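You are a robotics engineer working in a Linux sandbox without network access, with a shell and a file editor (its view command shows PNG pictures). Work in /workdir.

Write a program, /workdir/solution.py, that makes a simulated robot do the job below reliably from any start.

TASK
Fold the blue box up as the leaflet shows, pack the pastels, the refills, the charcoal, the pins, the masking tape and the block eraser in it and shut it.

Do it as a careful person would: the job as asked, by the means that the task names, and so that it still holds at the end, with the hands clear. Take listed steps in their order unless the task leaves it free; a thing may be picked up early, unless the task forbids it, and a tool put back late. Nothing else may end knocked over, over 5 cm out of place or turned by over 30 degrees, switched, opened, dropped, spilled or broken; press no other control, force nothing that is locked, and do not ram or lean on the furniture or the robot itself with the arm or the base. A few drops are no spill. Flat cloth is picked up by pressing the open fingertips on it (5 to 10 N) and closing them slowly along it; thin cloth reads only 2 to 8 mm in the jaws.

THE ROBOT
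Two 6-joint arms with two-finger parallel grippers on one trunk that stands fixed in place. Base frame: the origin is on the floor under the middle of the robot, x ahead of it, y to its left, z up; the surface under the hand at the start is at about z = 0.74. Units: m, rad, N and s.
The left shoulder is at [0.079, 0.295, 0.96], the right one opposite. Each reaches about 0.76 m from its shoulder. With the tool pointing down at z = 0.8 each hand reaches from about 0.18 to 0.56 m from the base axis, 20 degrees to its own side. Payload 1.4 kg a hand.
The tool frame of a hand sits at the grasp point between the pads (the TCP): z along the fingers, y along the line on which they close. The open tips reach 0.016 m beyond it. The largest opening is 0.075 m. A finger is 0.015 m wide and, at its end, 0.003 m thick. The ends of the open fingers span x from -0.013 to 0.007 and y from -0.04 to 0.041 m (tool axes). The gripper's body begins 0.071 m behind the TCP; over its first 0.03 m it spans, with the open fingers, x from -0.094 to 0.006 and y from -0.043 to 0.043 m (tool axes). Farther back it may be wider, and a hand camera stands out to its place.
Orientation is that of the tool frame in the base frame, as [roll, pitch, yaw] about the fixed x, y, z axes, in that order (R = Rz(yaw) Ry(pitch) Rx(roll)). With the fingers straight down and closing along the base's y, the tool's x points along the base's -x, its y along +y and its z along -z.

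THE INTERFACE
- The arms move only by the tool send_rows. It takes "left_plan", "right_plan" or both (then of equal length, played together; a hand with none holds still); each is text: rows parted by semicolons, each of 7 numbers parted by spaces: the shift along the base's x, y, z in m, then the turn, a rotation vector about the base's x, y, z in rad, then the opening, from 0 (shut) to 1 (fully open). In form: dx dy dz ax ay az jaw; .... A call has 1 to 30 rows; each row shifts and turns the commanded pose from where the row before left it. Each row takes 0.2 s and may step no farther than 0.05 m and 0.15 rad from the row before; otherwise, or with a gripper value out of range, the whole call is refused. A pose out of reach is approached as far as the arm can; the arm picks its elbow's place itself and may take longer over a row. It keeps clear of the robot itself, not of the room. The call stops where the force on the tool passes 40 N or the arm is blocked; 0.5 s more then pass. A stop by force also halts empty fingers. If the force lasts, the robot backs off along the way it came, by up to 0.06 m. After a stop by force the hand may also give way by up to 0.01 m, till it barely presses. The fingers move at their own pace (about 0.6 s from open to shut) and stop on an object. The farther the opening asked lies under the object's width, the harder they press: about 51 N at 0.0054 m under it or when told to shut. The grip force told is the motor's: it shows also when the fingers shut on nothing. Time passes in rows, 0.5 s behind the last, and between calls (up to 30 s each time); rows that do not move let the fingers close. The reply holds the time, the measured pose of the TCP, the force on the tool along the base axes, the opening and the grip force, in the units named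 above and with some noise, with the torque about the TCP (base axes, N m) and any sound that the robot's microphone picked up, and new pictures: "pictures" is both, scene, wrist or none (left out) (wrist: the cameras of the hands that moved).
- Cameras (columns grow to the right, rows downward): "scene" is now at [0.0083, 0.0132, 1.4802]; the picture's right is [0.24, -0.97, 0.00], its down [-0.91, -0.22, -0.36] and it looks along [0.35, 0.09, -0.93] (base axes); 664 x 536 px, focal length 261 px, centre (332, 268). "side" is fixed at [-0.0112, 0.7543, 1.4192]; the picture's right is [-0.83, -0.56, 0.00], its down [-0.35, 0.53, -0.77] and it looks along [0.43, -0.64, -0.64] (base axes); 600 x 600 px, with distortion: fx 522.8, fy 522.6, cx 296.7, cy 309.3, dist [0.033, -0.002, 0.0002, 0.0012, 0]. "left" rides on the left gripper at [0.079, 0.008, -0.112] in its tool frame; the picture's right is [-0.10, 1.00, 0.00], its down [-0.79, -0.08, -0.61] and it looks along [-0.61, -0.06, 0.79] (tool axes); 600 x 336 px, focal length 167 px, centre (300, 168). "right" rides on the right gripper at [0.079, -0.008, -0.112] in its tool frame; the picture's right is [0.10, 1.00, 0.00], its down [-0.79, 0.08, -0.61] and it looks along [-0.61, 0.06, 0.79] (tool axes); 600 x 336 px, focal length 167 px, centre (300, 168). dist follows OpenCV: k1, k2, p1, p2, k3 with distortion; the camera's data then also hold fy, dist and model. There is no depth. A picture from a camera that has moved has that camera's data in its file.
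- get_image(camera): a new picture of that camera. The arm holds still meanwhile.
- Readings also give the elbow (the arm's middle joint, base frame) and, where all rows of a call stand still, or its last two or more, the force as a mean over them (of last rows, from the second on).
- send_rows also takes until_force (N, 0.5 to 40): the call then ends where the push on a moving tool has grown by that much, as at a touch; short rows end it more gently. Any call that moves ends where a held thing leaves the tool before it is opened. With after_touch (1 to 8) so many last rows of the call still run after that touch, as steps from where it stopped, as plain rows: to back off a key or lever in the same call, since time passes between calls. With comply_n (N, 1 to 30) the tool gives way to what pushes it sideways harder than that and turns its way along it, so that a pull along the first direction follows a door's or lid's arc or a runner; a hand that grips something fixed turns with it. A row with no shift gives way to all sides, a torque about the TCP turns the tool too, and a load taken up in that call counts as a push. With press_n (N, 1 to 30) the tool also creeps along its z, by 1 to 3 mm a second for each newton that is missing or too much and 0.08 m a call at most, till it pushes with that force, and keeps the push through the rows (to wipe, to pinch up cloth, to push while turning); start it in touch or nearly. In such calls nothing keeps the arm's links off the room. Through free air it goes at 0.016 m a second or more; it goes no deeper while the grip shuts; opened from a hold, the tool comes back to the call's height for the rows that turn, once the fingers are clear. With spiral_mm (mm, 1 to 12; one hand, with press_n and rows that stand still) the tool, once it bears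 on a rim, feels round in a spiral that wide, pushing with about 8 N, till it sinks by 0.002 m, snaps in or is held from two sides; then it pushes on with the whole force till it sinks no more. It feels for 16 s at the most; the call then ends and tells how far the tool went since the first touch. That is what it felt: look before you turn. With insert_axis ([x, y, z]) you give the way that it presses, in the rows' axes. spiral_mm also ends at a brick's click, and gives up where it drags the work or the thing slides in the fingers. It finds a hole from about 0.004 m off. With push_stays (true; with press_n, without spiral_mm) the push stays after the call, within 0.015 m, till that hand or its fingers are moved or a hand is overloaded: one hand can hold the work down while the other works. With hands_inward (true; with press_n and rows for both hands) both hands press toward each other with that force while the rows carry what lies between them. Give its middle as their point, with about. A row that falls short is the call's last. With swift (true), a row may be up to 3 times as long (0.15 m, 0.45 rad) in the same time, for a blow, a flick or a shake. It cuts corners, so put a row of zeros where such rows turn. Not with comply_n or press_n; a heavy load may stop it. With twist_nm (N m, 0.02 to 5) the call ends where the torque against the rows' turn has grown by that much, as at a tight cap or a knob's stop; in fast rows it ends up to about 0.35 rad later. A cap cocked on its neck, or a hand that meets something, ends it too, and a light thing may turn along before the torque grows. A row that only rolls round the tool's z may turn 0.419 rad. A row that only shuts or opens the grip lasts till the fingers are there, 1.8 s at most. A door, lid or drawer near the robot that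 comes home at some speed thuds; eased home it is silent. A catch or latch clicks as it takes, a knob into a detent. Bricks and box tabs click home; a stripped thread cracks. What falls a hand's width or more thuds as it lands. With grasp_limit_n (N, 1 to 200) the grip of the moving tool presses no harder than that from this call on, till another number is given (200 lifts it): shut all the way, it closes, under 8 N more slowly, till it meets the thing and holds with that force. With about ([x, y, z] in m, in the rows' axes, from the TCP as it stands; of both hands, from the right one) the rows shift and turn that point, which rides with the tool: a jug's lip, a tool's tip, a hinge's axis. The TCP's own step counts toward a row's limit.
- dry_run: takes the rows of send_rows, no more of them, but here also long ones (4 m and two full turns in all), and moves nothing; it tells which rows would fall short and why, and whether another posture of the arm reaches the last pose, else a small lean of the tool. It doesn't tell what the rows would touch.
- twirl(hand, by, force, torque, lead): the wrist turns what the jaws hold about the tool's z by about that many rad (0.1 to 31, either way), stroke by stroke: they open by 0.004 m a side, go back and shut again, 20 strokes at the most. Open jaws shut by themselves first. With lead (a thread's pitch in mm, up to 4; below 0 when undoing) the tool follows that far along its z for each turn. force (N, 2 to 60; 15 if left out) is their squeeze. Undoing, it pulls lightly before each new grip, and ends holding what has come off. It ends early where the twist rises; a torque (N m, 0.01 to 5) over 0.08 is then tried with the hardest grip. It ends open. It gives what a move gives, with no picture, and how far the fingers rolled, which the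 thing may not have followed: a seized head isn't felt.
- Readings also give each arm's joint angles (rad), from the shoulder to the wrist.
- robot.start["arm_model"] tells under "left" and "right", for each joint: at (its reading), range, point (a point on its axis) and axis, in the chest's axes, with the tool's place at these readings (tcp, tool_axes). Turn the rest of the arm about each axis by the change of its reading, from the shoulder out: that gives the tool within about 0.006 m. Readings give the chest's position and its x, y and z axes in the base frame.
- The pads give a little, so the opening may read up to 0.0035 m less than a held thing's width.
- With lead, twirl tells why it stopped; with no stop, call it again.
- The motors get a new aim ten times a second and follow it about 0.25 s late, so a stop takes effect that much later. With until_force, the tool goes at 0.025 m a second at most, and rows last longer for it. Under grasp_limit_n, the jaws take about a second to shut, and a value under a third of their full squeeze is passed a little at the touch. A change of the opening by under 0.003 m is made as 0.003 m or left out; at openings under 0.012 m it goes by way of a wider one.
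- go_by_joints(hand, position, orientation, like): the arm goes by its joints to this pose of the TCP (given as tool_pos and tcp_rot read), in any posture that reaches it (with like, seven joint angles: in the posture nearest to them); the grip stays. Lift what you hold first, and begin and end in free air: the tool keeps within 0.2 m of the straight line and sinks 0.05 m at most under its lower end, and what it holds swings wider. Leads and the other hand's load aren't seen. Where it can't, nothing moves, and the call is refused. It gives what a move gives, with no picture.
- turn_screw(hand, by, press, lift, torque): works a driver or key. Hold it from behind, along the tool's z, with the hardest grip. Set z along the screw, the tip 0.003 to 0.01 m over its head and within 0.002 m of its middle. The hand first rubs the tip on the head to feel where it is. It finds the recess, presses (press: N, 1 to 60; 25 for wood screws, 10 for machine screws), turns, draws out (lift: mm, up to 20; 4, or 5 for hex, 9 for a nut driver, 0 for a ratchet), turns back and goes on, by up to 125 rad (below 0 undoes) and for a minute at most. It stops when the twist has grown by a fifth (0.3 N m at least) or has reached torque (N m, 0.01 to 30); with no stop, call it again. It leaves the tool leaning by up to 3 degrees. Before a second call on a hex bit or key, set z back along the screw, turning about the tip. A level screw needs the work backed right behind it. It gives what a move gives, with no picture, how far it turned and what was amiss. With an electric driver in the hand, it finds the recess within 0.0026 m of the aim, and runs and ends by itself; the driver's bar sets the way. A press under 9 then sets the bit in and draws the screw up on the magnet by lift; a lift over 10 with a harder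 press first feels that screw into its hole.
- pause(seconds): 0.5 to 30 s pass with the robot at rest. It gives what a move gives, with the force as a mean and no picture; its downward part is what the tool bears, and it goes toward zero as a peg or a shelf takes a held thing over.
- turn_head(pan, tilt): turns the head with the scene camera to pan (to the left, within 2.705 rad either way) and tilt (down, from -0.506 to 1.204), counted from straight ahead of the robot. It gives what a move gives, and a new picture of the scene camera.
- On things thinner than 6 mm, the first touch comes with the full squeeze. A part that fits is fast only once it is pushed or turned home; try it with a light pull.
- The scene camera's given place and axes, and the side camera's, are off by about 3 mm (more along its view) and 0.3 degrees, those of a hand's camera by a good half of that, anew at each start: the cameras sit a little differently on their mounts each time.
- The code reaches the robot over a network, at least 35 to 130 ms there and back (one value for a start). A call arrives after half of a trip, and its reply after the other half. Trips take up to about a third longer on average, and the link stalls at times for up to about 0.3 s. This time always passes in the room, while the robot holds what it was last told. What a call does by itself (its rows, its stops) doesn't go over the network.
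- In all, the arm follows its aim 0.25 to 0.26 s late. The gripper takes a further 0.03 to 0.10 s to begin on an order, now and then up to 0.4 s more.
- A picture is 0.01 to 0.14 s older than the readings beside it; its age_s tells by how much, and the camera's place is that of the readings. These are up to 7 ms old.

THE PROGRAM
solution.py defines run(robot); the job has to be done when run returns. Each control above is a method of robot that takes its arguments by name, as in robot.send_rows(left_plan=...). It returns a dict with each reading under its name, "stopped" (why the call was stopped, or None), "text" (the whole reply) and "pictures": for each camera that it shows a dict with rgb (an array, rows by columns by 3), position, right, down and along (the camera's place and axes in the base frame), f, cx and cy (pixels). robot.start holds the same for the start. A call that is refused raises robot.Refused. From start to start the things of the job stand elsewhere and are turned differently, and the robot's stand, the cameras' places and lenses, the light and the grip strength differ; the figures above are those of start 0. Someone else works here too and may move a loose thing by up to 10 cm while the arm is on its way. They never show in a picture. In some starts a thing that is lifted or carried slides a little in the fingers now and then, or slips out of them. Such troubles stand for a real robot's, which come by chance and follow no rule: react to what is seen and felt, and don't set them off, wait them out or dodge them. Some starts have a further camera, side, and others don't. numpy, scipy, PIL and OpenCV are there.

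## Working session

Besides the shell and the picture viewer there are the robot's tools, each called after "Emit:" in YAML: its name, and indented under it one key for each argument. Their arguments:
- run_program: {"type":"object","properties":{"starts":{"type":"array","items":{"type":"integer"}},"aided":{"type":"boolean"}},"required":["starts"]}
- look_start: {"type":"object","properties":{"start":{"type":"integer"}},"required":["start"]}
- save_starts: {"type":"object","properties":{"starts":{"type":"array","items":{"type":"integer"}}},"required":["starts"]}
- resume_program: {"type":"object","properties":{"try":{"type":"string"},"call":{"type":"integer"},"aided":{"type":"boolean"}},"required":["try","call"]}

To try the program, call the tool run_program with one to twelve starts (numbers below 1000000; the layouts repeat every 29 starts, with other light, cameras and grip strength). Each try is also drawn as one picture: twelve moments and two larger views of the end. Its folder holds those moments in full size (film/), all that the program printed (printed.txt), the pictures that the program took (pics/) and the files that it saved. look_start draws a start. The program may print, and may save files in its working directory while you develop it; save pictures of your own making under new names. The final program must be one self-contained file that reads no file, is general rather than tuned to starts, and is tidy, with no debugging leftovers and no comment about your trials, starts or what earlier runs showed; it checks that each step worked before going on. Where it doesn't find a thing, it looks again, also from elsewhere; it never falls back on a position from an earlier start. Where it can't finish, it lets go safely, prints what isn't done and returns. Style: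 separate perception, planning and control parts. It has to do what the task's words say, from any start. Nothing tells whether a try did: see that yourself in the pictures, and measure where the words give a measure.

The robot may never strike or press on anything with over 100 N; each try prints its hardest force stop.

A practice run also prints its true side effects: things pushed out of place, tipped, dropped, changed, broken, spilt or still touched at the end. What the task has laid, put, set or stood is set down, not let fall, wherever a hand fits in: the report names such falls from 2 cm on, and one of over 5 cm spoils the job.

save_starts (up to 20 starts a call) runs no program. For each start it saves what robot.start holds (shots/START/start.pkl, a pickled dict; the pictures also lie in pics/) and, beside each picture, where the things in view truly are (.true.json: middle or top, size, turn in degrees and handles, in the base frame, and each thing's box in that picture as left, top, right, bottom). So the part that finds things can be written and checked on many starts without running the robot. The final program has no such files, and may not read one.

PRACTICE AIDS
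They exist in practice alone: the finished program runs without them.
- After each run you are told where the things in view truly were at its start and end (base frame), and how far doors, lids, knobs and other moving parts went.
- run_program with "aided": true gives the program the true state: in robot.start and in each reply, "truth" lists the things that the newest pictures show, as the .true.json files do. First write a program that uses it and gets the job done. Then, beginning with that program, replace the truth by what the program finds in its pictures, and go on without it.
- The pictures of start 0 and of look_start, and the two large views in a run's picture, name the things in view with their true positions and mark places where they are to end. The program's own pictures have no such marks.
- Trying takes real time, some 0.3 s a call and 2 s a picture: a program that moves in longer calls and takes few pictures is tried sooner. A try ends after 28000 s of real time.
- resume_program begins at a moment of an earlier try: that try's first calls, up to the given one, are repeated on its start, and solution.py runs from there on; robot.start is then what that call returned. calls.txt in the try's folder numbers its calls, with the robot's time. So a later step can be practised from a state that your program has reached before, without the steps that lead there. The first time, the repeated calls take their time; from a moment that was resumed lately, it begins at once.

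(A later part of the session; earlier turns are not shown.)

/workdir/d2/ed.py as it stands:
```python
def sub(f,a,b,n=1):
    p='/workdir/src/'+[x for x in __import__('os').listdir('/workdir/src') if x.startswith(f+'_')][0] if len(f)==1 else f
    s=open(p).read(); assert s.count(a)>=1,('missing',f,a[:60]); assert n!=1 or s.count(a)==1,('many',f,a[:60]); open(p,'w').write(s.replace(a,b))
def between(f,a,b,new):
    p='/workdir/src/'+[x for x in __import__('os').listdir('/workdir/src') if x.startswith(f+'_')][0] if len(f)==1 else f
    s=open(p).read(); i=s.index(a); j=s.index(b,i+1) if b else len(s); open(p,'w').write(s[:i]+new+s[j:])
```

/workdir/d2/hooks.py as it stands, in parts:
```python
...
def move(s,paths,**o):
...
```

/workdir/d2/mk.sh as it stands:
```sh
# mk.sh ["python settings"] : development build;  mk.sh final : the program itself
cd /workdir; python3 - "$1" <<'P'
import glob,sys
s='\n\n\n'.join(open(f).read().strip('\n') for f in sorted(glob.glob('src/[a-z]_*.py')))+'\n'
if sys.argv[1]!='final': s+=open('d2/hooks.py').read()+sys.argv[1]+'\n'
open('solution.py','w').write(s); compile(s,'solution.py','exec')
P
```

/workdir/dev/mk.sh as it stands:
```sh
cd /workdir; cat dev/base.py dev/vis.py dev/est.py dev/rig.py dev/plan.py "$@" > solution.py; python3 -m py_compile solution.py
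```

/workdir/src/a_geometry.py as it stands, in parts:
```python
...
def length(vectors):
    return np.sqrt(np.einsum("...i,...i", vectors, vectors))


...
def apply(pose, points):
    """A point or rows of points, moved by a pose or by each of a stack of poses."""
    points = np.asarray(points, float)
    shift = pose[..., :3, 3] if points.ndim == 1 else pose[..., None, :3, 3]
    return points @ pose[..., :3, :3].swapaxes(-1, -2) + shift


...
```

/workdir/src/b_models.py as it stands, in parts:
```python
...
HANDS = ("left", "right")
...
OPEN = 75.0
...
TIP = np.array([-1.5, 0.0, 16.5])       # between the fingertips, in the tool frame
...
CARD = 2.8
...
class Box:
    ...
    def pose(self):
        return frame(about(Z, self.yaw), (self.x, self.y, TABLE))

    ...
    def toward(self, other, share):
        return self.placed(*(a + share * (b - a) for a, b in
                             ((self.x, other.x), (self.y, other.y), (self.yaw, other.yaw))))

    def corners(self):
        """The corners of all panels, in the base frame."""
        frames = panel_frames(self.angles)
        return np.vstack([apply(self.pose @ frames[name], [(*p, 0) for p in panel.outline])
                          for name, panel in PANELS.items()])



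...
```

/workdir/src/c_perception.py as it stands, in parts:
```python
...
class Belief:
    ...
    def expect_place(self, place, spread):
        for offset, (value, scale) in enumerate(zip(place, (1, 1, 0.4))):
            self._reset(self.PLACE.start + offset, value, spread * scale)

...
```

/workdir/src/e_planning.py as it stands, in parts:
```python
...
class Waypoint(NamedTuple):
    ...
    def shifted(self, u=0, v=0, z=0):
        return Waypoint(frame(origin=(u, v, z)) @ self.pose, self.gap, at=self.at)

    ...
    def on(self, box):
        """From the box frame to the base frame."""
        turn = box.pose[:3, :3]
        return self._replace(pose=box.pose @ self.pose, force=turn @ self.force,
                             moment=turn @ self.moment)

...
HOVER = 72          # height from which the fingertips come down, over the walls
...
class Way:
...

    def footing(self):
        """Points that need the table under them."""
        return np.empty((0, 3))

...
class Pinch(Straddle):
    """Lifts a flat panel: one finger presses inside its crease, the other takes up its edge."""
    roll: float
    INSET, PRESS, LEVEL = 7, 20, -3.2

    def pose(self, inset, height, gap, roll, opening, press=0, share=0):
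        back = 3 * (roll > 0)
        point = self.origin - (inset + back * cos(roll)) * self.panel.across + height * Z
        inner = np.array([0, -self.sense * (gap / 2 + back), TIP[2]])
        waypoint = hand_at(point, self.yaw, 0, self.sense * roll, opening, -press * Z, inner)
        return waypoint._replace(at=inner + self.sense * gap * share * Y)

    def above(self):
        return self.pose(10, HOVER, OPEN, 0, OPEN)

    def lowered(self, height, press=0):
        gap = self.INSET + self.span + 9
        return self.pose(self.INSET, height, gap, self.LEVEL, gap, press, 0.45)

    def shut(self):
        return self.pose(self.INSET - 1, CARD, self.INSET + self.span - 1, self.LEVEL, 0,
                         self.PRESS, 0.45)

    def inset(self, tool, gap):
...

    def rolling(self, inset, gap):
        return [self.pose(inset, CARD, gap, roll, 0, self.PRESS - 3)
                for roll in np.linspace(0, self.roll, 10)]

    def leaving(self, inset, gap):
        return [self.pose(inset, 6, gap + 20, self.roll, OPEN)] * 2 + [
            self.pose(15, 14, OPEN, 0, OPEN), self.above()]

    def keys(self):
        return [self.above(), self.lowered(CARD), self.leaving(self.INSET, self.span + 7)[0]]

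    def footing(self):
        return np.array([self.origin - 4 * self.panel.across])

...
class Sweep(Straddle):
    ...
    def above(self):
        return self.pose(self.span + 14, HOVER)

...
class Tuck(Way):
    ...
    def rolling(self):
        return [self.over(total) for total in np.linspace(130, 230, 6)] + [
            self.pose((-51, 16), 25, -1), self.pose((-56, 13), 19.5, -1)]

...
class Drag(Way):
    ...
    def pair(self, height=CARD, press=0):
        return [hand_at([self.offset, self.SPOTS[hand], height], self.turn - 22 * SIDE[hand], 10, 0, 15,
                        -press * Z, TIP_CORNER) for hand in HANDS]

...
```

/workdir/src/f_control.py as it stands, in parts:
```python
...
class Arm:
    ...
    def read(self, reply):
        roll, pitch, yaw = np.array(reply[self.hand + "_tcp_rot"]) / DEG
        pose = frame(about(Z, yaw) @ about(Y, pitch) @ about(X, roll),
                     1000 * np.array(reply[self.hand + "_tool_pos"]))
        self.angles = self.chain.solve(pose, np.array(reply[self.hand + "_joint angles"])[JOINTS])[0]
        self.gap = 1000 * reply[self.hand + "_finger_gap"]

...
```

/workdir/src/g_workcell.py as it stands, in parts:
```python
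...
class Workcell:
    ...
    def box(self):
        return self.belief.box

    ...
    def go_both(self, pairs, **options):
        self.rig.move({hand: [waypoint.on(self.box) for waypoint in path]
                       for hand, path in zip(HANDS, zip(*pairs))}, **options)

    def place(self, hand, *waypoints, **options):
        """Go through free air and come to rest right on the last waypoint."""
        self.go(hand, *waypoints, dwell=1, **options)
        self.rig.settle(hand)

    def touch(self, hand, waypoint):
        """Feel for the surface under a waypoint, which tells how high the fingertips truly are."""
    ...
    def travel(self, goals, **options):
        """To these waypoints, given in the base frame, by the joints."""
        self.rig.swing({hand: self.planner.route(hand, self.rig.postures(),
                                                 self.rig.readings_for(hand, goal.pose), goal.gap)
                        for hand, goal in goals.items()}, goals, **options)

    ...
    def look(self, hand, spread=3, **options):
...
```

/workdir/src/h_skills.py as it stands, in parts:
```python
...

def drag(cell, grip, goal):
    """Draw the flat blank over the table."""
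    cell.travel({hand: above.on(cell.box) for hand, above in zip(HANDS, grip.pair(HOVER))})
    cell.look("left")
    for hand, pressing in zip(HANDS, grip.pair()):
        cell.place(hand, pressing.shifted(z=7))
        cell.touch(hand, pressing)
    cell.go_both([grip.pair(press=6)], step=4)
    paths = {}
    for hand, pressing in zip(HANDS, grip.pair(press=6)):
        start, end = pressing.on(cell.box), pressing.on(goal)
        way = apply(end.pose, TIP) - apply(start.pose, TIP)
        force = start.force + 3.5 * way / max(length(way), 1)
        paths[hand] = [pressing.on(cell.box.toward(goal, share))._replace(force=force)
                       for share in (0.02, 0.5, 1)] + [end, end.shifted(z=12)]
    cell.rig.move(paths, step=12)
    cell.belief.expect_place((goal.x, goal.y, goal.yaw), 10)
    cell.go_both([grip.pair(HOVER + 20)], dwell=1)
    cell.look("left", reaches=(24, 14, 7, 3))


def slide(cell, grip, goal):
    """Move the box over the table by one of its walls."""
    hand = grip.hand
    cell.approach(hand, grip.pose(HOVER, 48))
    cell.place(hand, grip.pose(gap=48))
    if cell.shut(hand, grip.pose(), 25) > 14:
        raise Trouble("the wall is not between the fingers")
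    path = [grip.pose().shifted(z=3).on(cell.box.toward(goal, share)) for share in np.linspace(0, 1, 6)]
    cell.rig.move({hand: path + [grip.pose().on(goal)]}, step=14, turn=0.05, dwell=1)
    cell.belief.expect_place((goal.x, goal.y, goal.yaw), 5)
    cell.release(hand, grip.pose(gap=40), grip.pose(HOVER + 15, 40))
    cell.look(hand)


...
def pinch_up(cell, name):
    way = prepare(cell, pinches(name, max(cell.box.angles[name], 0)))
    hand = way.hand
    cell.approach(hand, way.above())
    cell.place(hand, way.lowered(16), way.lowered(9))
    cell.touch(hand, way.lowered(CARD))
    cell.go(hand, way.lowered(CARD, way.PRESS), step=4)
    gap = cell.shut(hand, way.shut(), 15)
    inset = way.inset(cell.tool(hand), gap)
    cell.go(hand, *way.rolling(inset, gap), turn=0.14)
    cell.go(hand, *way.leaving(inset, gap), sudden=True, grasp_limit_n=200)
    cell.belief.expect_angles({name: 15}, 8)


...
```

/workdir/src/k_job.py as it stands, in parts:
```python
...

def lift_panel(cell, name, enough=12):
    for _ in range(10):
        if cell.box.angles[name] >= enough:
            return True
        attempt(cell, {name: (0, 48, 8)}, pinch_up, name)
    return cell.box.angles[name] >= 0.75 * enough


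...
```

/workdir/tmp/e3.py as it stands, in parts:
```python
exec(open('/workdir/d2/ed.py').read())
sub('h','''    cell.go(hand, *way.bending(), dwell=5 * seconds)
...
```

```bash
cd /workdir && grep -n "def toward" -B3 -A12 src/b_models.py; cat > tmp/e4.py <<'E'
exec(open('/workdir/d2/ed.py').read())
sub('e','INSET, PRESS, LEVEL = 7, 20, -3.2','INSET, PRESS, DRAW, LEVEL = 7, 23, 6, -3.2')
sub('e','''    def shut(self):
        return self.pose(self.INSET - 1, CARD, self.INSET + self.span - 1, self.LEVEL, 0,
                         self.PRESS, 0.45)
''','''    def drawing(self, waypoint):
        """With a pull that bears the outer finger harder on the edge."""
        return waypoint._replace(force=waypoint.force - self.DRAW * self.panel.across)

    def shut(self):
        return self.drawing(self.pose(self.INSET - 1, CARD, self.INSET + self.span - 1, self.LEVEL, 0,
                                      self.PRESS, 0.45))
''')
between('e','    def rolling(self, inset, gap):','    def footing(self):\n        return np.array([self.origin - 4','''    def rolling(self, inset, gap):
        return [self.drawing(self.pose(inset, CARD, gap, roll, 0, self.PRESS - 3))
                for roll in np.linspace(0, self.roll, 10)]

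    def leaving(self, inset, gap, held):
        """The fingers open wide only once the lower one is off the card."""
        return [self.pose(inset, 6, gap + 10, self.roll, held + 7)] * 3 + [
            self.pose(inset, 8, gap + 20, self.roll, OPEN), self.pose(15, 14, OPEN, 0, OPEN), self.above()]

    def keys(self):
        return [self.above(), self.lowered(CARD), self.leaving(self.INSET, self.span + 7, 0)[3]]

''')
sub('h','''*way.leaving(inset, gap), sudden''','''*way.leaving(inset, gap, cell.rig.arms[hand].gap), sudden''')
between('h','def drag(cell','def slide(','''def drag(cell, grip, goal):
    """Draw the flat blank over the table, in short strokes, since the fingers slip on it."""
    cell.travel({hand: above.on(cell.box) for hand, above in zip(HANDS, grip.pair(HOVER))})
    cell.look("left")
    for hand, pressing in zip(HANDS, grip.pair()):
        cell.place(hand, pressing.shifted(z=7))
        cell.touch(hand, pressing)
    for _ in range(8):
        far = length(goal.corners() - cell.box.corners()).max()
        if far < 10:
            break
        aim, paths = cell.box.toward(goal, min(1.3, 75 / far)), {}
        cell.go_both([grip.pair(10)], dwell=1)
        cell.go_both([grip.pair(), grip.pair(press=6)], step=4)
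        for hand, pressing in zip(HANDS, grip.pair(press=6)):
            start, end = pressing.on(cell.box), pressing.on(aim)
            way = apply(end.pose, TIP) - apply(start.pose, TIP)
            force = start.force + 3.5 * way / max(length(way), 1)
            paths[hand] = [pressing.on(cell.box.toward(aim, share))._replace(force=force)
                           for share in (0.02, 0.5, 1)] + [end, end.shifted(z=12)]
        cell.rig.move(paths, step=12)
        reached = cell.box.toward(aim, 0.66)
        cell.belief.expect_place((reached.x, reached.y, reached.yaw), 8)
        cell.go_both([grip.pair(HOVER)], dwell=1)
        cell.look("left", reaches=(24, 14, 7, 3))
    cell.go_both([grip.pair(HOVER + 20)])


''')
sub('k','''    for _ in range(10):
        if cell.box.angles[name] >= enough:''','''    for _ in range(12):
        if cell.box.angles[name] >= enough:''')
sub('k','def lift_panel(cell, name, enough=12)','def lift_panel(cell, name, enough=14)')
E
python3 tmp/e4.py; bash d2/mk.sh "AID=False" && python3 -c "import solution" && echo ok
```

```text
214-    def placed(self, x, y, yaw):
215-        return replace(self, x=x, y=y, yaw=yaw)
216-
217:    def toward(self, other, share):
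218-        return self.placed(*(a + share * (b - a) for a, b in
219-                             ((self.x, other.x), (self.y, other.y), (self.yaw, other.yaw))))
220-
221-    def corners(self):
222-        """The corners of all panels, in the base frame."""
223-        frames = panel_frames(self.angles)
224-        return np.vstack([apply(self.pose @ frames[name], [(*p, 0) for p in panel.outline])
225-                          for name, panel in PANELS.items()])
226-
227-
228-
229-@dataclass(frozen=True)
ok
```

Emit:
run_program:
  starts: [69,70,71,74,75,76,77,78]
  aided: true

```text
start 69: the program ran to its end; ended at 1244 s after 581 calls; force stops 0; side effects: none; picture: runs/089_start69/film.png
truly, at the start (base frame, m): blue box middle [0.442, -0.112, 0.741], turned 6.0 degrees; pastels middle [0.335, 0.273, 0.753], turned -92.0 degrees; blue box inside top [0.442, -0.111, 0.743], turned 6.0 degrees; refills middle [0.307, -0.39, 0.753], turned -79.0 degrees; charcoal middle [0.42, 0.265, 0.753], turned -102.0 degrees; pins middle [0.392, -0.38, 0.753], turned -89.0 degrees; masking tape middle [0.504, 0.256, 0.754], turned -93.0 degrees; block eraser middle [0.476, -0.37, 0.753], turned -80.0 degrees; blue box left front ear middle [0.334, -0.225, 0.741], turned to -0.0 degrees (shut 90.0, open 0.0); blue box left side middle [0.323, -0.126, 0.741], turned to 0.0 degrees (shut 90.0, open 0.0); blue box front wall middle [0.453, -0.21, 0.741], turned to -0.0 degrees (shut 90.0, open 0.0); blue box wall top middle [0.456, -0.236, 0.741], turned to -0.0 degrees (shut 90.0, open 0.0); blue box inner wall middle [0.459, -0.262, 0.741], turned to 0.0 degrees (shut 90.0, open 0.0); blue box left lid wing middle [0.311, 0.067, 0.741],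 turned to 0.0 degrees (shut 90.0, open 0.0); blue box left back ear middle [0.312, -0.029, 0.741], turned to 0.0 degrees (shut 90.0, open 0.0); cork pad middle [0.392, -0.38, 0.742], turned -83.0 degrees
truly, at the end (base frame, m): blue box middle [0.387, -0.112, 0.741], turned 7.0 degrees; pastels middle [0.341, -0.095, 0.751], turned 8.0 degrees; blue box inside top [0.387, -0.11, 0.743], turned 7.0 degrees; refills middle [0.432, -0.122, 0.751], turned 7.0 degrees; charcoal middle [0.348, -0.144, 0.751], turned 7.0 degrees; pins middle [0.392, -0.38, 0.753], turned -89.0 degrees; masking tape middle [0.505, 0.263, 0.754], turned -92.0 degrees; block eraser middle [0.476, -0.37, 0.753], turned -80.0 degrees; cork pad middle [0.392, -0.38, 0.742], turned -83.0 degrees; felt pad middle [0.42, 0.273, 0.742], turned -94.0 degrees; blue box left front ear middle [0.328, -0.19, 0.766], turned to 89.6 degrees (shut 90.0, open 0.0); blue box wall top middle [0.396, -0.182, 0.789], turned to 79.1 degrees (shut 90.0, open 0.0); blue box front wall middle [0.396, -0.186, 0.765], turned to 89.5 degrees (shut 90.0, open 0.0); blue box inner wall middle [0.395, -0.179, 0.767], turned to 99.8 degrees (shut 90.0, open 0.0); blue box lid flap middle [0.356, 0.151, 0.76], turned to 71.8 degrees (shut 90.0, open 0.0); blue box left side middle [0.291, -0.123, 0.765], turned to 88.7 degrees (shut 90.0, open 0.0)
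truly, parts that move: blue box left front ear turns from 90 (shut) to 0 (open) degrees: -0 at the start, -14 to 146.1 on the way, 89.6 at the end; blue box left side turns from 90 (shut) to 0 (open) degrees: 0 at the start, 0 to 142.8 on the way, 88.7 at the end; blue box front wall turns from 90 (shut) to 0 (open) degrees: -0 at the start, -0.5 to 90.9 on the way, 89.5 at the end; blue box wall top turns from 90 (shut) to 0 (open) degrees: -0 at the start, -5.3 to 101.4 on the way, 79.1 at the end; blue box inner wall turns from 90 (shut) to 0 (open) degrees: 0 at the start, -13.9 to 114.8 on the way, 99.8 at the end; blue box left lid wing turns from 90 (shut) to 0 (open) degrees: 0 at the start, 0 to 151 on the way, 87.6 at the end; blue box left back ear turns from 90 (shut) to 0 (open) degrees: 0 at the start, -14.3 to 156.8 on the way, 90.2 at the end; blue box lid flap turns from 90 (shut) to 0 (open) degrees: 0 at the start, 0 to 140.6 on the way, 71.8 at the end
| 0@12 pi:15 sw:85 | 1@43 pi:12 pi:24 sw:83 | 2@96 pi:13 pi:25 | 3@118 tu:84 | 4@141 tu:84 | 5@160 tu:89 | 6@179 tu:90 | 7@198 cr:40,66/51,15/32 tu:55/52,25/51,90/63 [Trouble the inner wall is not between the fingers] cr:47/40,77/42,12/52 cr:48/42,8/56,58/16 tu:88,82,98 | 8@342 pi:18 sw:88 | 9@386 pi:20 sw:91 | 10@419 pi:16 sw:73 | 11@450 pas:+4-2 y1 | 12@469 [Trouble no sign of the refills] | 13@492 cha:+8+1 y1 [Trouble no sign of the charcoal] | 14@533 [Trouble no sign of the pins] [Trouble no sign of the pins] [Trouble no sign of the pins] [Trouble no sign of the pins] [Trouble no sign of the pins] [Trouble no sign of the pins] [Trouble no sign of the pins] [Trouble no sign of the pins] FAILED t=1244 cpu=104

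start 70: the program ran to its end; ended at 1589 s after 738 calls; force stops 0; side effects: none; picture: runs/089_start70/film.png
truly, at the start (base frame, m): blue box middle [0.494, -0.007, 0.741], turned 9.0 degrees; pastels middle [0.398, 0.354, 0.753], turned -83.0 degrees; blue box inside top [0.493, -0.005, 0.743], turned 9.0 degrees; refills middle [0.422, -0.255, 0.753], turned -165.0 degrees; charcoal middle [0.483, 0.359, 0.753], turned -93.0 degrees; pins middle [0.439, -0.338, 0.753], turned -175.0 degrees; masking tape middle [0.568, 0.364, 0.754], turned -84.0 degrees; block eraser middle [0.456, -0.421, 0.753], turned -166.0 degrees; blue box left back ear middle [0.36, 0.07, 0.741], turned to 0.0 degrees (shut 90.0, open 0.0); blue box left lid wing middle [0.354, 0.166, 0.741], turned to 0.0 degrees (shut 90.0, open 0.0); blue box left front ear middle [0.391, -0.125, 0.741], turned to -0.0 degrees (shut 90.0, open 0.0); blue box left side middle [0.375, -0.026, 0.741], turned to 0.0 degrees (shut 90.0, open 0.0); blue box back wall middle [0.478, 0.089, 0.741], turned to -0.0 degrees (shut 90.0, open 0.0); blue box lid middle [0.463, 0.181, 0.741], turned to 0.0 degrees (shut 90.0, open 0.0); blue box lid flap middle [0.449, 0.268, 0.741], turned to 0.0 degrees (shut 90.0, open 0.0); blue box front wall middle [0.509, -0.104, 0.741], turned to -0.0 degrees (shut 90.0, open 0.0)
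truly, at the end (base frame, m): blue box middle [0.372, -0.066, 0.741], turned 1.0 degrees; blue box inside top [0.372, -0.064, 0.743], turned 1.0 degrees; refills middle [0.415, -0.082, 0.751], turned -179.0 degrees; charcoal middle [0.329, -0.094, 0.751], turned 1.0 degrees; pins middle [0.43, -0.038, 0.751], turned -164.0 degrees; masking tape middle [0.384, -0.029, 0.752], turned -85.0 degrees; block eraser middle [0.413, -0.109, 0.751], turned 1.0 degrees; cork pad middle [0.425, -0.359, 0.742], turned -159.0 degrees; felt pad middle [0.482, 0.365, 0.742], turned -89.0 degrees; blue box left front ear middle [0.305, -0.138, 0.765], turned to 89.6 degrees (shut 90.0, open 0.0); blue box wall top middle [0.373, -0.137, 0.789], turned to 80.1 degrees (shut 90.0, open 0.0); blue box front wall middle [0.373, -0.14, 0.765], turned to 89.5 degrees (shut 90.0, open 0.0); blue box inner wall middle [0.373, -0.133, 0.767], turned to 98.9 degrees (shut 90.0, open 0.0); blue box lid flap middle [0.373, -0.128, 0.771], turned to 87.5 degrees (shut 90.0, open 0.0); blue box right front ear middle [0.441, -0.136, 0.765], turned to 89.6 degrees (shut 90.0, open 0.0); blue box left side middle [0.275, -0.067, 0.765], turned to 89.1 degrees (shut 90.0, open 0.0)
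truly, parts that move: blue box left back ear turns from 90 (shut) to 0 (open) degrees: 0 at the start, -30.7 to 156.7 on the way, 89.6 at the end; blue box left lid wing turns from 90 (shut) to 0 (open) degrees: 0 at the start, 0 to 152.6 on the way, 88.4 at the end; blue box left front ear turns from 90 (shut) to 0 (open) degrees: -0 at the start, -30.2 to 146.1 on the way, 89.6 at the end; blue box left side turns from 90 (shut) to 0 (open) degrees: 0 at the start, 0 to 149.1 on the way, 89.1 at the end; blue box back wall turns from 90 (shut) to 0 (open) degrees: -0 at the start, -1.4 to 90.6 on the way, 87.3 at the end; blue box lid turns from 90 (shut) to 0 (open) degrees: 0 at the start, -0.6 to 92 on the way, 92 at the end; blue box lid flap turns from 90 (shut) to 0 (open) degrees: 0 at the start, 0 to 141.3 on the way, 87.5 at the end; blue box front wall turns from 90 (shut) to 0 (open) degrees: -0 at the start, -0.3 to 90.5 on the way, 89.5 at the end
| 0@12 pi:18 sw:79 sw:87 | 1@99 pi:19 sw:83 sw:88 | 2@152 pi:18/12 | 3@173 tu:84 | 4@191 tu:84 | 5@219 tu:89 | 6@238 tu:91 | 7@266 pi:21 cr:44,54/50,21/25 tu:90,81,104/99 | 8@340 pi:21 sw:89 | 9@388 pi:17 sw:54 sw:56 sw:71 sw:100 | 10@486 pi:17 sw:73 | 11@518 pas:+1+0 y0 | 12@537 ref:+2+0 y0 | 13@555 cha:+2+0 y1 | 14@574 pin:-2-0 y0 | 15@594 mas:-2+2 y0 | 16@614 blo:-0+3 y2 | 17@634 | 18@637 li:15,0 li:6/16,16/-0 li:17,-1 pu:37,2 | 19@712 cl:94,86/92 | END@737 t=1589 cpu=86

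start 71: the program ran to its end; ended at 1237 s after 569 calls; force stops 0; side effects: none; picture: runs/089_start71/film.png
truly, at the start (base frame, m): blue box middle [0.424, -0.102, 0.741], turned -13.0 degrees; pastels middle [0.472, 0.266, 0.753], turned 94.0 degrees; blue box inside top [0.424, -0.1, 0.743], turned -13.0 degrees; refills middle [0.271, -0.377, 0.753], turned -87.0 degrees; charcoal middle [0.387, 0.266, 0.753], turned 84.0 degrees; pins middle [0.356, -0.379, 0.753], turned -97.0 degrees; masking tape middle [0.302, 0.265, 0.754], turned 93.0 degrees; block eraser middle [0.441, -0.381, 0.753], turned -88.0 degrees; blue box left front ear middle [0.285, -0.173, 0.741], turned to -0.0 degrees (shut 90.0, open 0.0); blue box wall top middle [0.396, -0.224, 0.741], turned to -0.0 degrees (shut 90.0, open 0.0); blue box inner wall middle [0.39, -0.249, 0.741], turned to 0.0 degrees (shut 90.0, open 0.0); blue box front wall middle [0.402, -0.197, 0.741], turned to -0.0 degrees (shut 90.0, open 0.0); blue box left side middle [0.307, -0.075, 0.741], turned to 0.0 degrees (shut 90.0, open 0.0); blue box left back ear middle [0.329, 0.019, 0.741], turned to 0.0 degrees (shut 90.0, open 0.0); blue box left lid wing middle [0.36, 0.111, 0.741], turned to 0.0 degrees (shut 90.0, open 0.0); cork pad middle [0.356, -0.379, 0.742], turned -91.0 degrees
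truly, at the end (base frame, m): blue box middle [0.371, -0.075, 0.741], turned -1.0 degrees; pastels middle [0.327, -0.048, 0.751], turned 0.0 degrees; blue box inside top [0.371, -0.073, 0.743], turned -1.0 degrees; refills middle [0.412, -0.092, 0.751], turned 0.0 degrees; charcoal middle [0.339, -0.103, 0.751], turned -1.0 degrees; pins middle [0.356, -0.379, 0.753], turned -97.0 degrees; masking tape middle [0.306, 0.285, 0.754], turned 94.0 degrees; block eraser middle [0.441, -0.381, 0.753], turned -88.0 degrees; cork pad middle [0.356, -0.379, 0.742], turned -91.0 degrees; felt pad middle [0.391, 0.288, 0.742], turned 91.0 degrees; blue box lid flap middle [0.374, 0.189, 0.76], turned to 74.0 degrees (shut 90.0, open 0.0); blue box left front ear middle [0.303, -0.145, 0.766], turned to 89.6 degrees (shut 90.0, open 0.0); blue box wall top middle [0.371, -0.146, 0.789], turned to 81.0 degrees (shut 90.0, open 0.0); rocker button middle [0.53, -0.53, 0.748], turned -90.0 degrees; blue box front wall middle [0.371, -0.149, 0.765], turned to 89.5 degrees (shut 90.0, open 0.0); square button middle [0.53, -0.585, 0.748], turned -90.0 degrees
truly, parts that move: blue box left front ear turns from 90 (shut) to 0 (open) degrees: -0 at the start, -21.9 to 145.9 on the way, 89.6 at the end; blue box wall top turns from 90 (shut) to 0 (open) degrees: -0 at the start, -6.3 to 107.6 on the way, 81 at the end; blue box inner wall turns from 90 (shut) to 0 (open) degrees: 0 at the start, 0 to 110.2 on the way, 98 at the end; blue box front wall turns from 90 (shut) to 0 (open) degrees: -0 at the start, -0.3 to 90.3 on the way, 89.5 at the end; blue box left side turns from 90 (shut) to 0 (open) degrees: 0 at the start, 0 to 145.9 on the way, 88.8 at the end; blue box left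 back ear turns from 90 (shut) to 0 (open) degrees: 0 at the start, -22.2 to 156.6 on the way, 89.7 at the end; blue box left lid wing turns from 90 (shut) to 0 (open) degrees: 0 at the start, 0 to 154.5 on the way, 89.7 at the end; blue box lid turns from 90 (shut) to 0 (open) degrees: 0 at the start, -0.2 to 0.8 on the way, -0 at the end
| 0@12 pi:9 pi:21 sw:83 sw:87 | 1@74 pi:11 pi:24 sw:81 sw:85 | 2@137 pi:20/14 | 3@149 tu:83 | 4@170 tu:84 | 5@191 tu:90 | 6@208 tu:89 | 7@235 pi:14/18 pi:22 cr:40,56,28 tu:90,113/81,40/98 | 8@313 pi:25/12 sw:14 sw:90 | 9@369 pi:16 sw:90 | 10@402 pi:17 sw:75 | 11@442 pas:+4+1 y0 | 12@461 ref:-1-0 y0 | 13@481 cha:+13-1 y2 [Trouble the charcoal is no longer between the fingers] [Trouble the charcoal is no longer between the fingers] [Trouble the charcoal is no longer between the fingers] [Trouble the charcoal is no longer between the fingers] [Trouble the charcoal is no longer between the fingers] [Trouble the charcoal is no longer between the fingers] [Trouble the charcoal is no longer between the fingers] FAILED t=1237 cpu=96

start 74: the program ran to its end; ended at 1374 s after 644 calls; force stops 0; side effects: none; picture: runs/089_start74/film.png
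truly, at the start (base frame, m): blue box middle [0.465, -0.056, 0.741], turned -19.0 degrees; pastels middle [0.431, 0.383, 0.753], turned -84.0 degrees; blue box inside top [0.465, -0.054, 0.743], turned -19.0 degrees; refills middle [0.592, -0.382, 0.753], turned 81.0 degrees; charcoal middle [0.516, 0.386, 0.753], turned -94.0 degrees; pins middle [0.509, -0.364, 0.753], turned 71.0 degrees; masking tape middle [0.601, 0.389, 0.754], turned -85.0 degrees; block eraser middle [0.427, -0.345, 0.753], turned 80.0 degrees; blue box inner wall middle [0.415, -0.198, 0.741], turned to 0.0 degrees (shut 90.0, open 0.0); blue box wall top middle [0.424, -0.173, 0.741], turned to -0.0 degrees (shut 90.0, open 0.0); blue box left front ear middle [0.319, -0.11, 0.741], turned to -0.0 degrees (shut 90.0, open 0.0); blue box front wall middle [0.433, -0.148, 0.741], turned to -0.0 degrees (shut 90.0, open 0.0); blue box left back ear middle [0.384, 0.076, 0.741], turned to 0.0 degrees (shut 90.0, open 0.0); blue box left lid wing middle [0.425, 0.163, 0.741], turned to 0.0 degrees (shut 90.0, open 0.0); blue box left side middle [0.351, -0.016, 0.741], turned to 0.0 degrees (shut 90.0, open 0.0); blue box right front ear middle [0.545, -0.19, 0.741], turned to -0.0 degrees (shut 90.0, open 0.0)
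truly, at the end (base frame, m): blue box middle [0.359, -0.112, 0.741], turned -1.0 degrees; pastels middle [0.313, -0.088, 0.751], turned -1.0 degrees; blue box inside top [0.359, -0.111, 0.743], turned -1.0 degrees; refills middle [0.398, -0.13, 0.751], turned -1.0 degrees; charcoal middle [0.311, -0.138, 0.751], turned -2.0 degrees; pins middle [0.42, -0.088, 0.751], turned 70.0 degrees; masking tape middle [0.373, -0.079, 0.752], turned -85.0 degrees; block eraser middle [0.402, -0.158, 0.751], turned 178.0 degrees; blue box wall top middle [0.357, -0.183, 0.789], turned to 80.3 degrees (shut 90.0, open 0.0); blue box left front ear middle [0.29, -0.182, 0.765], turned to 89.6 degrees (shut 90.0, open 0.0); blue box front wall middle [0.357, -0.187, 0.765], turned to 89.5 degrees (shut 90.0, open 0.0); blue box inner wall middle [0.357, -0.18, 0.767], turned to 98.7 degrees (shut 90.0, open 0.0); felt pad middle [0.516, 0.386, 0.742], turned -88.0 degrees; blue box lid flap middle [0.357, -0.175, 0.767], turned to 86.1 degrees (shut 90.0, open 0.0); cork pad middle [0.509, -0.364, 0.742], turned 77.0 degrees; blue box right front ear middle [0.425, -0.185, 0.765], turned to 89.6 degrees (shut 90.0, open 0.0)
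truly, parts that move: blue box inner wall turns from 90 (shut) to 0 (open) degrees: 0 at the start, 0 to 119.2 on the way, 98.7 at the end; blue box wall top turns from 90 (shut) to 0 (open) degrees: -0 at the start, -6.3 to 108.7 on the way, 80.3 at the end; blue box left front ear turns from 90 (shut) to 0 (open) degrees: -0 at the start, -29.4 to 146 on the way, 89.6 at the end; blue box front wall turns from 90 (shut) to 0 (open) degrees: -0 at the start, -0.3 to 90.5 on the way, 89.5 at the end; blue box left back ear turns from 90 (shut) to 0 (open) degrees: 0 at the start, -29.9 to 156.3 on the way, 89.6 at the end; blue box left lid wing turns from 90 (shut) to 0 (open) degrees: 0 at the start, 0 to 150.6 on the way, 87.7 at the end; blue box left side turns from 90 (shut) to 0 (open) degrees: 0 at the start, 0 to 148.9 on the way, 88.9 at the end; blue box right front ear turns from 90 (shut) to 0 (open) degrees: -0 at the start, -23.2 to 145.7 on the way, 89.6 at the end
| 0@12 pi:20 sw:83 sw:89 | 1@81 pi:17 sw:83 sw:86 | 2@132 pi:24/14 | 3@143 tu:84 | 4@163 tu:85 | 5@183 tu:91 | 6@201 tu:90 | 7@229 pi:18 cr:45/39,13/60,71/28 tu:94/90,82,98 | 8@295 pi:18 sw:87 | 9@342 pi:19 sw:84 sw:95 | 10@399 pi:17 sw:71 | 11@428 pas:+2-2 y1 | 12@446 ref:-2+1 y1 | 13@464 cha:+8-2 y0 cha:-3+1 y1 | 14@501 pin:-1-0 y0 | 15@520 mas:-2-1 y0 | 16@538 blo:+1+1 y2 | 17@557 | 18@560 li:15,-1 li:16,0 pu:38,2 | 19@615 cl:96,86/94 | END@643 t=1374 cpu=116

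start 75: the program ran to its end; ended at 1201 s after 560 calls; force stops 0; side effects: none; picture: runs/089_start75/film.png
truly, at the start (base frame, m): blue box middle [0.427, -0.032, 0.741], turned -19.0 degrees; pastels middle [0.414, 0.355, 0.753], turned -94.0 degrees; blue box inside top [0.427, -0.031, 0.743], turned -19.0 degrees; refills middle [0.405, -0.332, 0.753], turned 138.0 degrees; charcoal middle [0.499, 0.342, 0.753], turned -104.0 degrees; pins middle [0.343, -0.391, 0.753], turned 127.0 degrees; masking tape middle [0.583, 0.33, 0.754], turned -95.0 degrees; block eraser middle [0.281, -0.45, 0.753], turned 137.0 degrees; blue box left back ear middle [0.344, 0.098, 0.741], turned to 0.0 degrees (shut 90.0, open 0.0); blue box left lid wing middle [0.385, 0.186, 0.741], turned to 0.0 degrees (shut 90.0, open 0.0); blue box left side middle [0.313, 0.006, 0.741], turned to 0.0 degrees (shut 90.0, open 0.0); blue box back wall middle [0.458, 0.06, 0.741], turned to -0.0 degrees (shut 90.0, open 0.0); blue box left front ear middle [0.281, -0.088, 0.741], turned to -0.0 degrees (shut 90.0, open 0.0); blue box lid middle [0.488, 0.148, 0.741], turned to 0.0 degrees (shut 90.0, open 0.0); blue box inner wall middle [0.378, -0.175, 0.741], turned to 0.0 degrees (shut 90.0, open 0.0); blue box wall top middle [0.386, -0.15, 0.741], turned to -0.0 degrees (shut 90.0, open 0.0)
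truly, at the end (base frame, m): blue box middle [0.378, -0.104, 0.741], turned 5.0 degrees; pastels middle [0.331, -0.083, 0.751], turned 5.0 degrees; blue box inside top [0.378, -0.103, 0.743], turned 5.0 degrees; refills middle [0.42, -0.119, 0.751], turned -175.0 degrees; charcoal middle [0.336, -0.134, 0.751], turned -175.0 degrees; pins middle [0.436, -0.074, 0.751], turned 133.0 degrees; masking tape middle [0.394, -0.068, 0.752], turned 32.0 degrees; block eraser middle [0.425, -0.143, 0.751], turned 6.0 degrees; cork pad middle [0.343, -0.391, 0.742], turned 134.0 degrees; blue box left front ear middle [0.317, -0.181, 0.765], turned to 89.6 degrees (shut 90.0, open 0.0); blue box wall top middle [0.384, -0.175, 0.789], turned to 80.6 degrees (shut 90.0, open 0.0); felt pad middle [0.499, 0.342, 0.742], turned -98.0 degrees; rocker button middle [0.53, -0.48, 0.748], turned -90.0 degrees; blue box front wall middle [0.385, -0.178, 0.765], turned to 89.5 degrees (shut 90.0, open 0.0); blue box inner wall middle [0.384, -0.171, 0.767], turned to 98.4 degrees (shut 90.0, open 0.0); square button middle [0.53, -0.535, 0.748], turned -90.0 degrees
truly, parts that move: blue box left back ear turns from 90 (shut) to 0 (open) degrees: 0 at the start, -31.9 to 157.5 on the way, 89.4 at the end; blue box left lid wing turns from 90 (shut) to 0 (open) degrees: 0 at the start, 0 to 153 on the way, 88.6 at the end; blue box left side turns from 90 (shut) to 0 (open) degrees: 0 at the start, 0 to 149.5 on the way, 89.1 at the end; blue box back wall turns from 90 (shut) to 0 (open) degrees: -0 at the start, -0.4 to 90.6 on the way, 87.3 at the end; blue box left front ear turns from 90 (shut) to 0 (open) degrees: -0 at the start, -31.4 to 145.3 on the way, 89.6 at the end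; blue box lid turns from 90 (shut) to 0 (open) degrees: 0 at the start, -0.2 to 93 on the way, 93 at the end; blue box inner wall turns from 90 (shut) to 0 (open) degrees: 0 at the start, 0 to 110.4 on the way, 98.4 at the end; blue box wall top turns from 90 (shut) to 0 (open) degrees: -0 at the start, -7.1 to 110.1 on the way, 80.6 at the end
| 0@12 pi:15 sw:80 sw:89 | 1@60 pi:14 sw:81 sw:85 | 2@116 pi:15/9 pi:28/22 | 3@141 tu:84 | 4@161 tu:85 | 5@182 tu:91 | 6@199 tu:90 | 7@216 cr:36,79/59,7/25 tu:89,103/81,74/98 | 8@282 pi:17 sw:89 | 9@315 pi:19 sw:90 | 10@345 pi:21 sw:71 | 11@375 pas:+3-0 y1 | 12@394 ref:-2-1 y1 | 13@413 cha:+1+2 y1 | 14@435 pin:-2-1 y0 | 15@455 mas:+5+1 y0 | 16@474 blo:+1+4 y5 | 17@494 | 18@497 li:16,-2 pu:38,1 | 19@532 cl:92,88/93 | END@559 t=1201 cpu=84

start 76: the program ran to its end; ended at 1494 s after 678 calls; force stops 0; side effects: none; picture: runs/089_start76/film.png
truly, at the start (base frame, m): blue box middle [0.495, -0.001, 0.741], turned 18.0 degrees; pastels middle [0.379, 0.394, 0.753], turned -85.0 degrees; blue box inside top [0.495, 0.001, 0.743], turned 18.0 degrees; refills middle [0.408, -0.298, 0.753], turned -77.0 degrees; charcoal middle [0.464, 0.396, 0.753], turned -95.0 degrees; pins middle [0.492, -0.285, 0.753], turned -87.0 degrees; masking tape middle [0.549, 0.398, 0.754], turned -86.0 degrees; block eraser middle [0.576, -0.272, 0.753], turned -78.0 degrees; blue box left side middle [0.381, -0.038, 0.741], turned to 0.0 degrees (shut 90.0, open 0.0); blue box left front ear middle [0.412, -0.133, 0.741], turned to -0.0 degrees (shut 90.0, open 0.0); blue box left back ear middle [0.351, 0.055, 0.741], turned to 0.0 degrees (shut 90.0, open 0.0); blue box left lid wing middle [0.331, 0.149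, 0.741], turned to 0.0 degrees (shut 90.0, open 0.0); blue box front wall middle [0.526, -0.094, 0.741], turned to -0.0 degrees (shut 90.0, open 0.0); blue box wall top middle [0.534, -0.119, 0.741], turned to -0.0 degrees (shut 90.0, open 0.0); blue box lid middle [0.436, 0.18, 0.741], turned to 0.0 degrees (shut 90.0, open 0.0); blue box back wall middle [0.465, 0.092, 0.741], turned to -0.0 degrees (shut 90.0, open 0.0)
truly, at the end (base frame, m): blue box middle [0.447, -0.022, 0.741], turned 8.0 degrees; pastels middle [0.398, -0.005, 0.751], turned 8.0 degrees; blue box inside top [0.446, -0.021, 0.743], turned 8.0 degrees; refills middle [0.494, -0.034, 0.751], turned 9.0 degrees; pins middle [0.504, 0.009, 0.751], turned -80.0 degrees; masking tape middle [0.46, 0.011, 0.752], turned -78.0 degrees; block eraser middle [0.496, -0.058, 0.751], turned 12.0 degrees; felt pad middle [0.464, 0.396, 0.742], turned -89.0 degrees; cork pad middle [0.492, -0.286, 0.742], turned -81.0 degrees; blue box left front ear middle [0.39, -0.102, 0.765], turned to 89.6 degrees (shut 90.0, open 0.0)
truly, parts that move: blue box left side turns from 90 (shut) to 0 (open) degrees: 0 at the start, 0 to 148.3 on the way, 88.9 at the end; blue box left front ear turns from 90 (shut) to 0 (open) degrees: -0 at the start, -27.8 to 146.1 on the way, 89.6 at the end; blue box left back ear turns from 90 (shut) to 0 (open) degrees: 0 at the start, -28 to 156.5 on the way, 89.4 at the end; blue box left lid wing turns from 90 (shut) to 0 (open) degrees: 0 at the start, 0 to 154.2 on the way, 89.5 at the end; blue box front wall turns from 90 (shut) to 0 (open) degrees: -0 at the start, -0.3 to 90.5 on the way, 89.4 at the end; blue box wall top turns from 90 (shut) to 0 (open) degrees: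 -0 at the start, -5.5 to 110 on the way, 82.3 at the end; blue box lid turns from 90 (shut) to 0 (open) degrees: 0 at the start, -0.5 to 93.3 on the way, 93.3 at the end; blue box back wall turns from 90 (shut) to 0 (open) degrees: -0 at the start, -1.8 to 90.6 on the way, 87.4 at the end
| 0@12 pi:15 sw:82 sw:88 | 1@104 pi:13 pi:23 sw:52 sw:80 sw:87 | 2@196 pi:20/12 | 3@208 tu:86 | 4@237 tu:84 | 5@259 tu:89 | 6@277 tu:90 | 7@297 pi:21 cr:40,57,24 tu:93/90,104/81,62/98 | 8@364 pi:22 sw:90 | 9@408 pi:18 sw:71 sw:96 | 10@459 pi:19 sw:77 | 11@489 pas:+2-1 y1 | 12@507 ref:+5-1 y1 | 13@525 cha:+2-1 y1 | 14@544 pin:+2-1 y0 | 15@564 mas:+4-3 y0 | 16@582 [Trouble no sign of the block eraser] blo:+1+4 y1 | 17@608 | 18@614 li:15,-2 pu:35,2 | 19@649 cl:91,96 | END@677 t=1494 cpu=101

start 77: the program ran to its end; ended at 1627 s after 763 calls; force stops 0; side effects: none; picture: runs/089_start77/film.png
truly, at the start (base frame, m): blue box middle [0.486, 0.036, 0.741], turned 4.0 degrees; pastels middle [0.467, 0.422, 0.753], turned -89.0 degrees; blue box inside top [0.486, 0.037, 0.743], turned 4.0 degrees; refills middle [0.438, -0.275, 0.753], turned -70.0 degrees; charcoal middle [0.552, 0.418, 0.753], turned -99.0 degrees; pins middle [0.519, -0.251, 0.753], turned -80.0 degrees; masking tape middle [0.637, 0.414, 0.754], turned -90.0 degrees; block eraser middle [0.601, -0.227, 0.753], turned -71.0 degrees; blue box left back ear middle [0.36, 0.124, 0.741], turned to 0.0 degrees (shut 90.0, open 0.0); blue box left lid wing middle [0.364, 0.221, 0.741], turned to 0.0 degrees (shut 90.0, open 0.0); blue box left front ear middle [0.373, -0.072, 0.741], turned to -0.0 degrees (shut 90.0, open 0.0); blue box left side middle [0.366, 0.027, 0.741],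 turned to 0.0 degrees (shut 90.0, open 0.0); blue box back wall middle [0.48, 0.133, 0.741], turned to -0.0 degrees (shut 90.0, open 0.0); blue box lid middle [0.473, 0.226, 0.741], turned to 0.0 degrees (shut 90.0, open 0.0); blue box lid flap middle [0.467, 0.313, 0.741], turned to 0.0 degrees (shut 90.0, open 0.0); blue box front wall middle [0.493, -0.062, 0.741], turned to -0.0 degrees (shut 90.0, open 0.0)
truly, at the end (base frame, m): blue box middle [0.39, -0.145, 0.741], turned 0.0 degrees; pastels middle [0.343, -0.121, 0.751], turned 0.0 degrees; blue box inside top [0.39, -0.143, 0.743], turned 0.0 degrees; refills middle [0.433, -0.161, 0.751], turned 0.0 degrees; charcoal middle [0.348, -0.172, 0.751], turned -1.0 degrees; pins middle [0.454, -0.12, 0.751], turned -81.0 degrees; masking tape middle [0.41, -0.11, 0.752], turned -91.0 degrees; block eraser middle [0.432, -0.191, 0.751], turned 3.0 degrees; blue box left front ear middle [0.322, -0.215, 0.766], turned to 89.6 degrees (shut 90.0, open 0.0); blue box wall top middle [0.39, -0.216, 0.789], turned to 79.7 degrees (shut 90.0, open 0.0); blue box front wall middle [0.39, -0.219, 0.765], turned to 89.5 degrees (shut 90.0, open 0.0); blue box inner wall middle [0.39, -0.212, 0.767], turned to 99.3 degrees (shut 90.0, open 0.0); blue box left side middle [0.293, -0.144, 0.765], turned to 88.8 degrees (shut 90.0, open 0.0); blue box right front ear middle [0.458, -0.216, 0.766], turned to 89.9 degrees (shut 90.0, open 0.0); felt pad middle [0.552, 0.418, 0.742], turned -93.0 degrees; cork pad middle [0.524, -0.27, 0.742], turned -71.0 degrees
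truly, parts that move: blue box left back ear turns from 90 (shut) to 0 (open) degrees: 0 at the start, -27.8 to 156.4 on the way, 90.3 at the end; blue box left lid wing turns from 90 (shut) to 0 (open) degrees: 0 at the start, 0 to 153.6 on the way, 89.1 at the end; blue box left front ear turns from 90 (shut) to 0 (open) degrees: -0 at the start, -27.4 to 145.3 on the way, 89.6 at the end; blue box left side turns from 90 (shut) to 0 (open) degrees: 0 at the start, 0 to 148 on the way, 88.8 at the end; blue box back wall turns from 90 (shut) to 0 (open) degrees: -0 at the start, -0.3 to 91.3 on the way, 45.6 at the end; blue box lid turns from 90 (shut) to 0 (open) degrees: 0 at the start, -1.2 to 42.1 on the way, 20.7 at the end; blue box lid flap turns from 90 (shut) to 0 (open) degrees: 0 at the start, 0 to 141.7 on the way, 71.9 at the end; blue box front wall turns from 90 (shut) to 0 (open) degrees: -0 at the start, -0.2 to 90.5 on the way, 89.5 at the end
| 0@12 pi:22 sw:82 sw:88 | 1@99 pi:12 pi:21 sw:83 sw:87 | 2@167 pi:19/7 | 3@181 tu:85 | 4@208 tu:84 | 5@228 tu:88 | 6@248 tu:90 | 7@266 pi:16 pi:30/27 cr:42,42/51,40/28 tu:90,84/78,106/101 pr:90 | 8@360 pi:21 sw:90 | 9@403 pi:18 sw:87 | 10@435 pi:21 sw:73 | 11@466 pas:+2-2 y1 | 12@484 ref:+2+0 y0 | 13@504 cha:+3+0 y1 | 14@524 pin:+4-1 y0 | 15@546 mas:+5+0 y0 | 16@565 blo:-0+0 y2 | 17@584 | 18@587 li:12,-0 li:7/15,12/-0 li:17,0 pu:39,3 | 19@658 cl:95/48,8/21 [Trouble the front wall is not between the fingers] cl:90/46,24 [Lost the box is not where it was] cl:100/44,44/20 [Lost the box is not where it was] cl:100/44,28/20 [Trouble the front wall is not between the fingers] cl:90/46,24/21 FAILED t=1627 cpu=109

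start 78: the program ran to its end; ended at 1269 s after 596 calls; force stops 0; side effects: none; picture: runs/089_start78/film.png
truly, at the start (base frame, m): blue box middle [0.469, 0.044, 0.741], turned -13.0 degrees; pastels middle [0.45, 0.408, 0.753], turned 104.0 degrees; blue box inside top [0.47, 0.046, 0.743], turned -13.0 degrees; refills middle [0.43, -0.321, 0.753], turned 77.0 degrees; charcoal middle [0.366, 0.394, 0.753], turned 94.0 degrees; pins middle [0.348, -0.295, 0.753], turned 67.0 degrees; masking tape middle [0.282, 0.38, 0.754], turned 103.0 degrees; block eraser middle [0.267, -0.27, 0.753], turned 76.0 degrees; blue box left lid wing middle [0.404, 0.257, 0.741], turned to 0.0 degrees (shut 90.0, open 0.0); blue box left back ear middle [0.373, 0.165, 0.741], turned to 0.0 degrees (shut 90.0, open 0.0); blue box left front ear middle [0.33, -0.027, 0.741], turned to -0.0 degrees (shut 90.0, open 0.0); blue box inner wall middle [0.436, -0.103, 0.741], turned to 0.0 degrees (shut 90.0, open 0.0); blue box wall top middle [0.442, -0.078, 0.741], turned to -0.0 degrees (shut 90.0, open 0.0); blue box front wall middle [0.448, -0.051, 0.741], turned to -0.0 degrees (shut 90.0, open 0.0); blue box lid middle [0.511, 0.23, 0.741], turned to 0.0 degrees (shut 90.0, open 0.0); felt pad middle [0.366, 0.394, 0.742], turned 100.0 degrees
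truly, at the end (base frame, m): blue box middle [0.38, -0.1, 0.741], turned 7.0 degrees; pastels middle [0.331, -0.08, 0.751], turned 8.0 degrees; blue box inside top [0.38, -0.099, 0.743], turned 7.0 degrees; refills middle [0.422, -0.111, 0.751], turned 7.0 degrees; charcoal middle [0.343, -0.131, 0.751], turned 8.0 degrees; pins middle [0.434, -0.066, 0.751], turned 74.0 degrees; masking tape middle [0.393, -0.061, 0.752], turned 80.0 degrees; block eraser middle [0.427, -0.135, 0.751], turned -173.0 degrees; felt pad middle [0.366, 0.394, 0.742], turned 100.0 degrees; cork pad middle [0.348, -0.296, 0.742], turned 73.0 degrees; blue box left front ear middle [0.323, -0.18, 0.765], turned to 89.6 degrees (shut 90.0, open 0.0); blue box wall top middle [0.39, -0.171, 0.789], turned to 75.1 degrees (shut 90.0, open 0.0); rocker button middle [0.53, -0.43, 0.748], turned -90.0 degrees; square button middle [0.53, -0.485, 0.748], turned -90.0 degrees; blue box front wall middle [0.39, -0.174, 0.765], turned to 89.6 degrees (shut 90.0, open 0.0); blue box inner wall middle [0.389, -0.167, 0.767], turned to 103.7 degrees (shut 90.0, open 0.0)
truly, parts that move: blue box left lid wing turns from 90 (shut) to 0 (open) degrees: 0 at the start, 0 to 147 on the way, 87.7 at the end; blue box left back ear turns from 90 (shut) to 0 (open) degrees: 0 at the start, -28.7 to 156.4 on the way, 89.5 at the end; blue box left front ear turns from 90 (shut) to 0 (open) degrees: -0 at the start, -28.3 to 145.9 on the way, 89.6 at the end; blue box inner wall turns from 90 (shut) to 0 (open) degrees: 0 at the start, 0 to 111.5 on the way, 103.7 at the end; blue box wall top turns from 90 (shut) to 0 (open) degrees: -0 at the start, -6.5 to 94.9 on the way, 75.1 at the end; blue box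 front wall turns from 90 (shut) to 0 (open) degrees: -0 at the start, -0.2 to 90.5 on the way, 89.6 at the end; blue box lid turns from 90 (shut) to 0 (open) degrees: 0 at the start, -0.5 to 92.1 on the way, 92.1 at the end; blue box lid flap turns from 90 (shut) to 0 (open) degrees: 0 at the start, 0 to 139.3 on the way, 87.9 at the end
| 0@12 pi:17 sw:82 sw:87 | 1@84 pi:11 pi:26 sw:84/81 | 2@126 pi:19/11 | 3@138 tu:84 | 4@159 tu:85 | 5@179 tu:90 | 6@196 tu:90 | 7@216 pi:22 cr:44,49,28 tu:90,70/79,50/100 | 8@290 pi:28/19 sw:86 | 9@336 pi:20 sw:88 | 10@369 pi:20 sw:71 | 11@400 pas:+1-1 y1 | 12@420 ref:-2-1 y0 | 13@440 cha:+3+1 y1 | 14@459 pin:-4+1 y0 | 15@477 mas:+3+1 y0 | 16@496 blo:-0+5 y2 | 17@515 | 18@518 li:13,-2 li:16,-2 pu:37,1 | 19@571 cl:93,88/92 | END@595 t=1269 cpu=97
```

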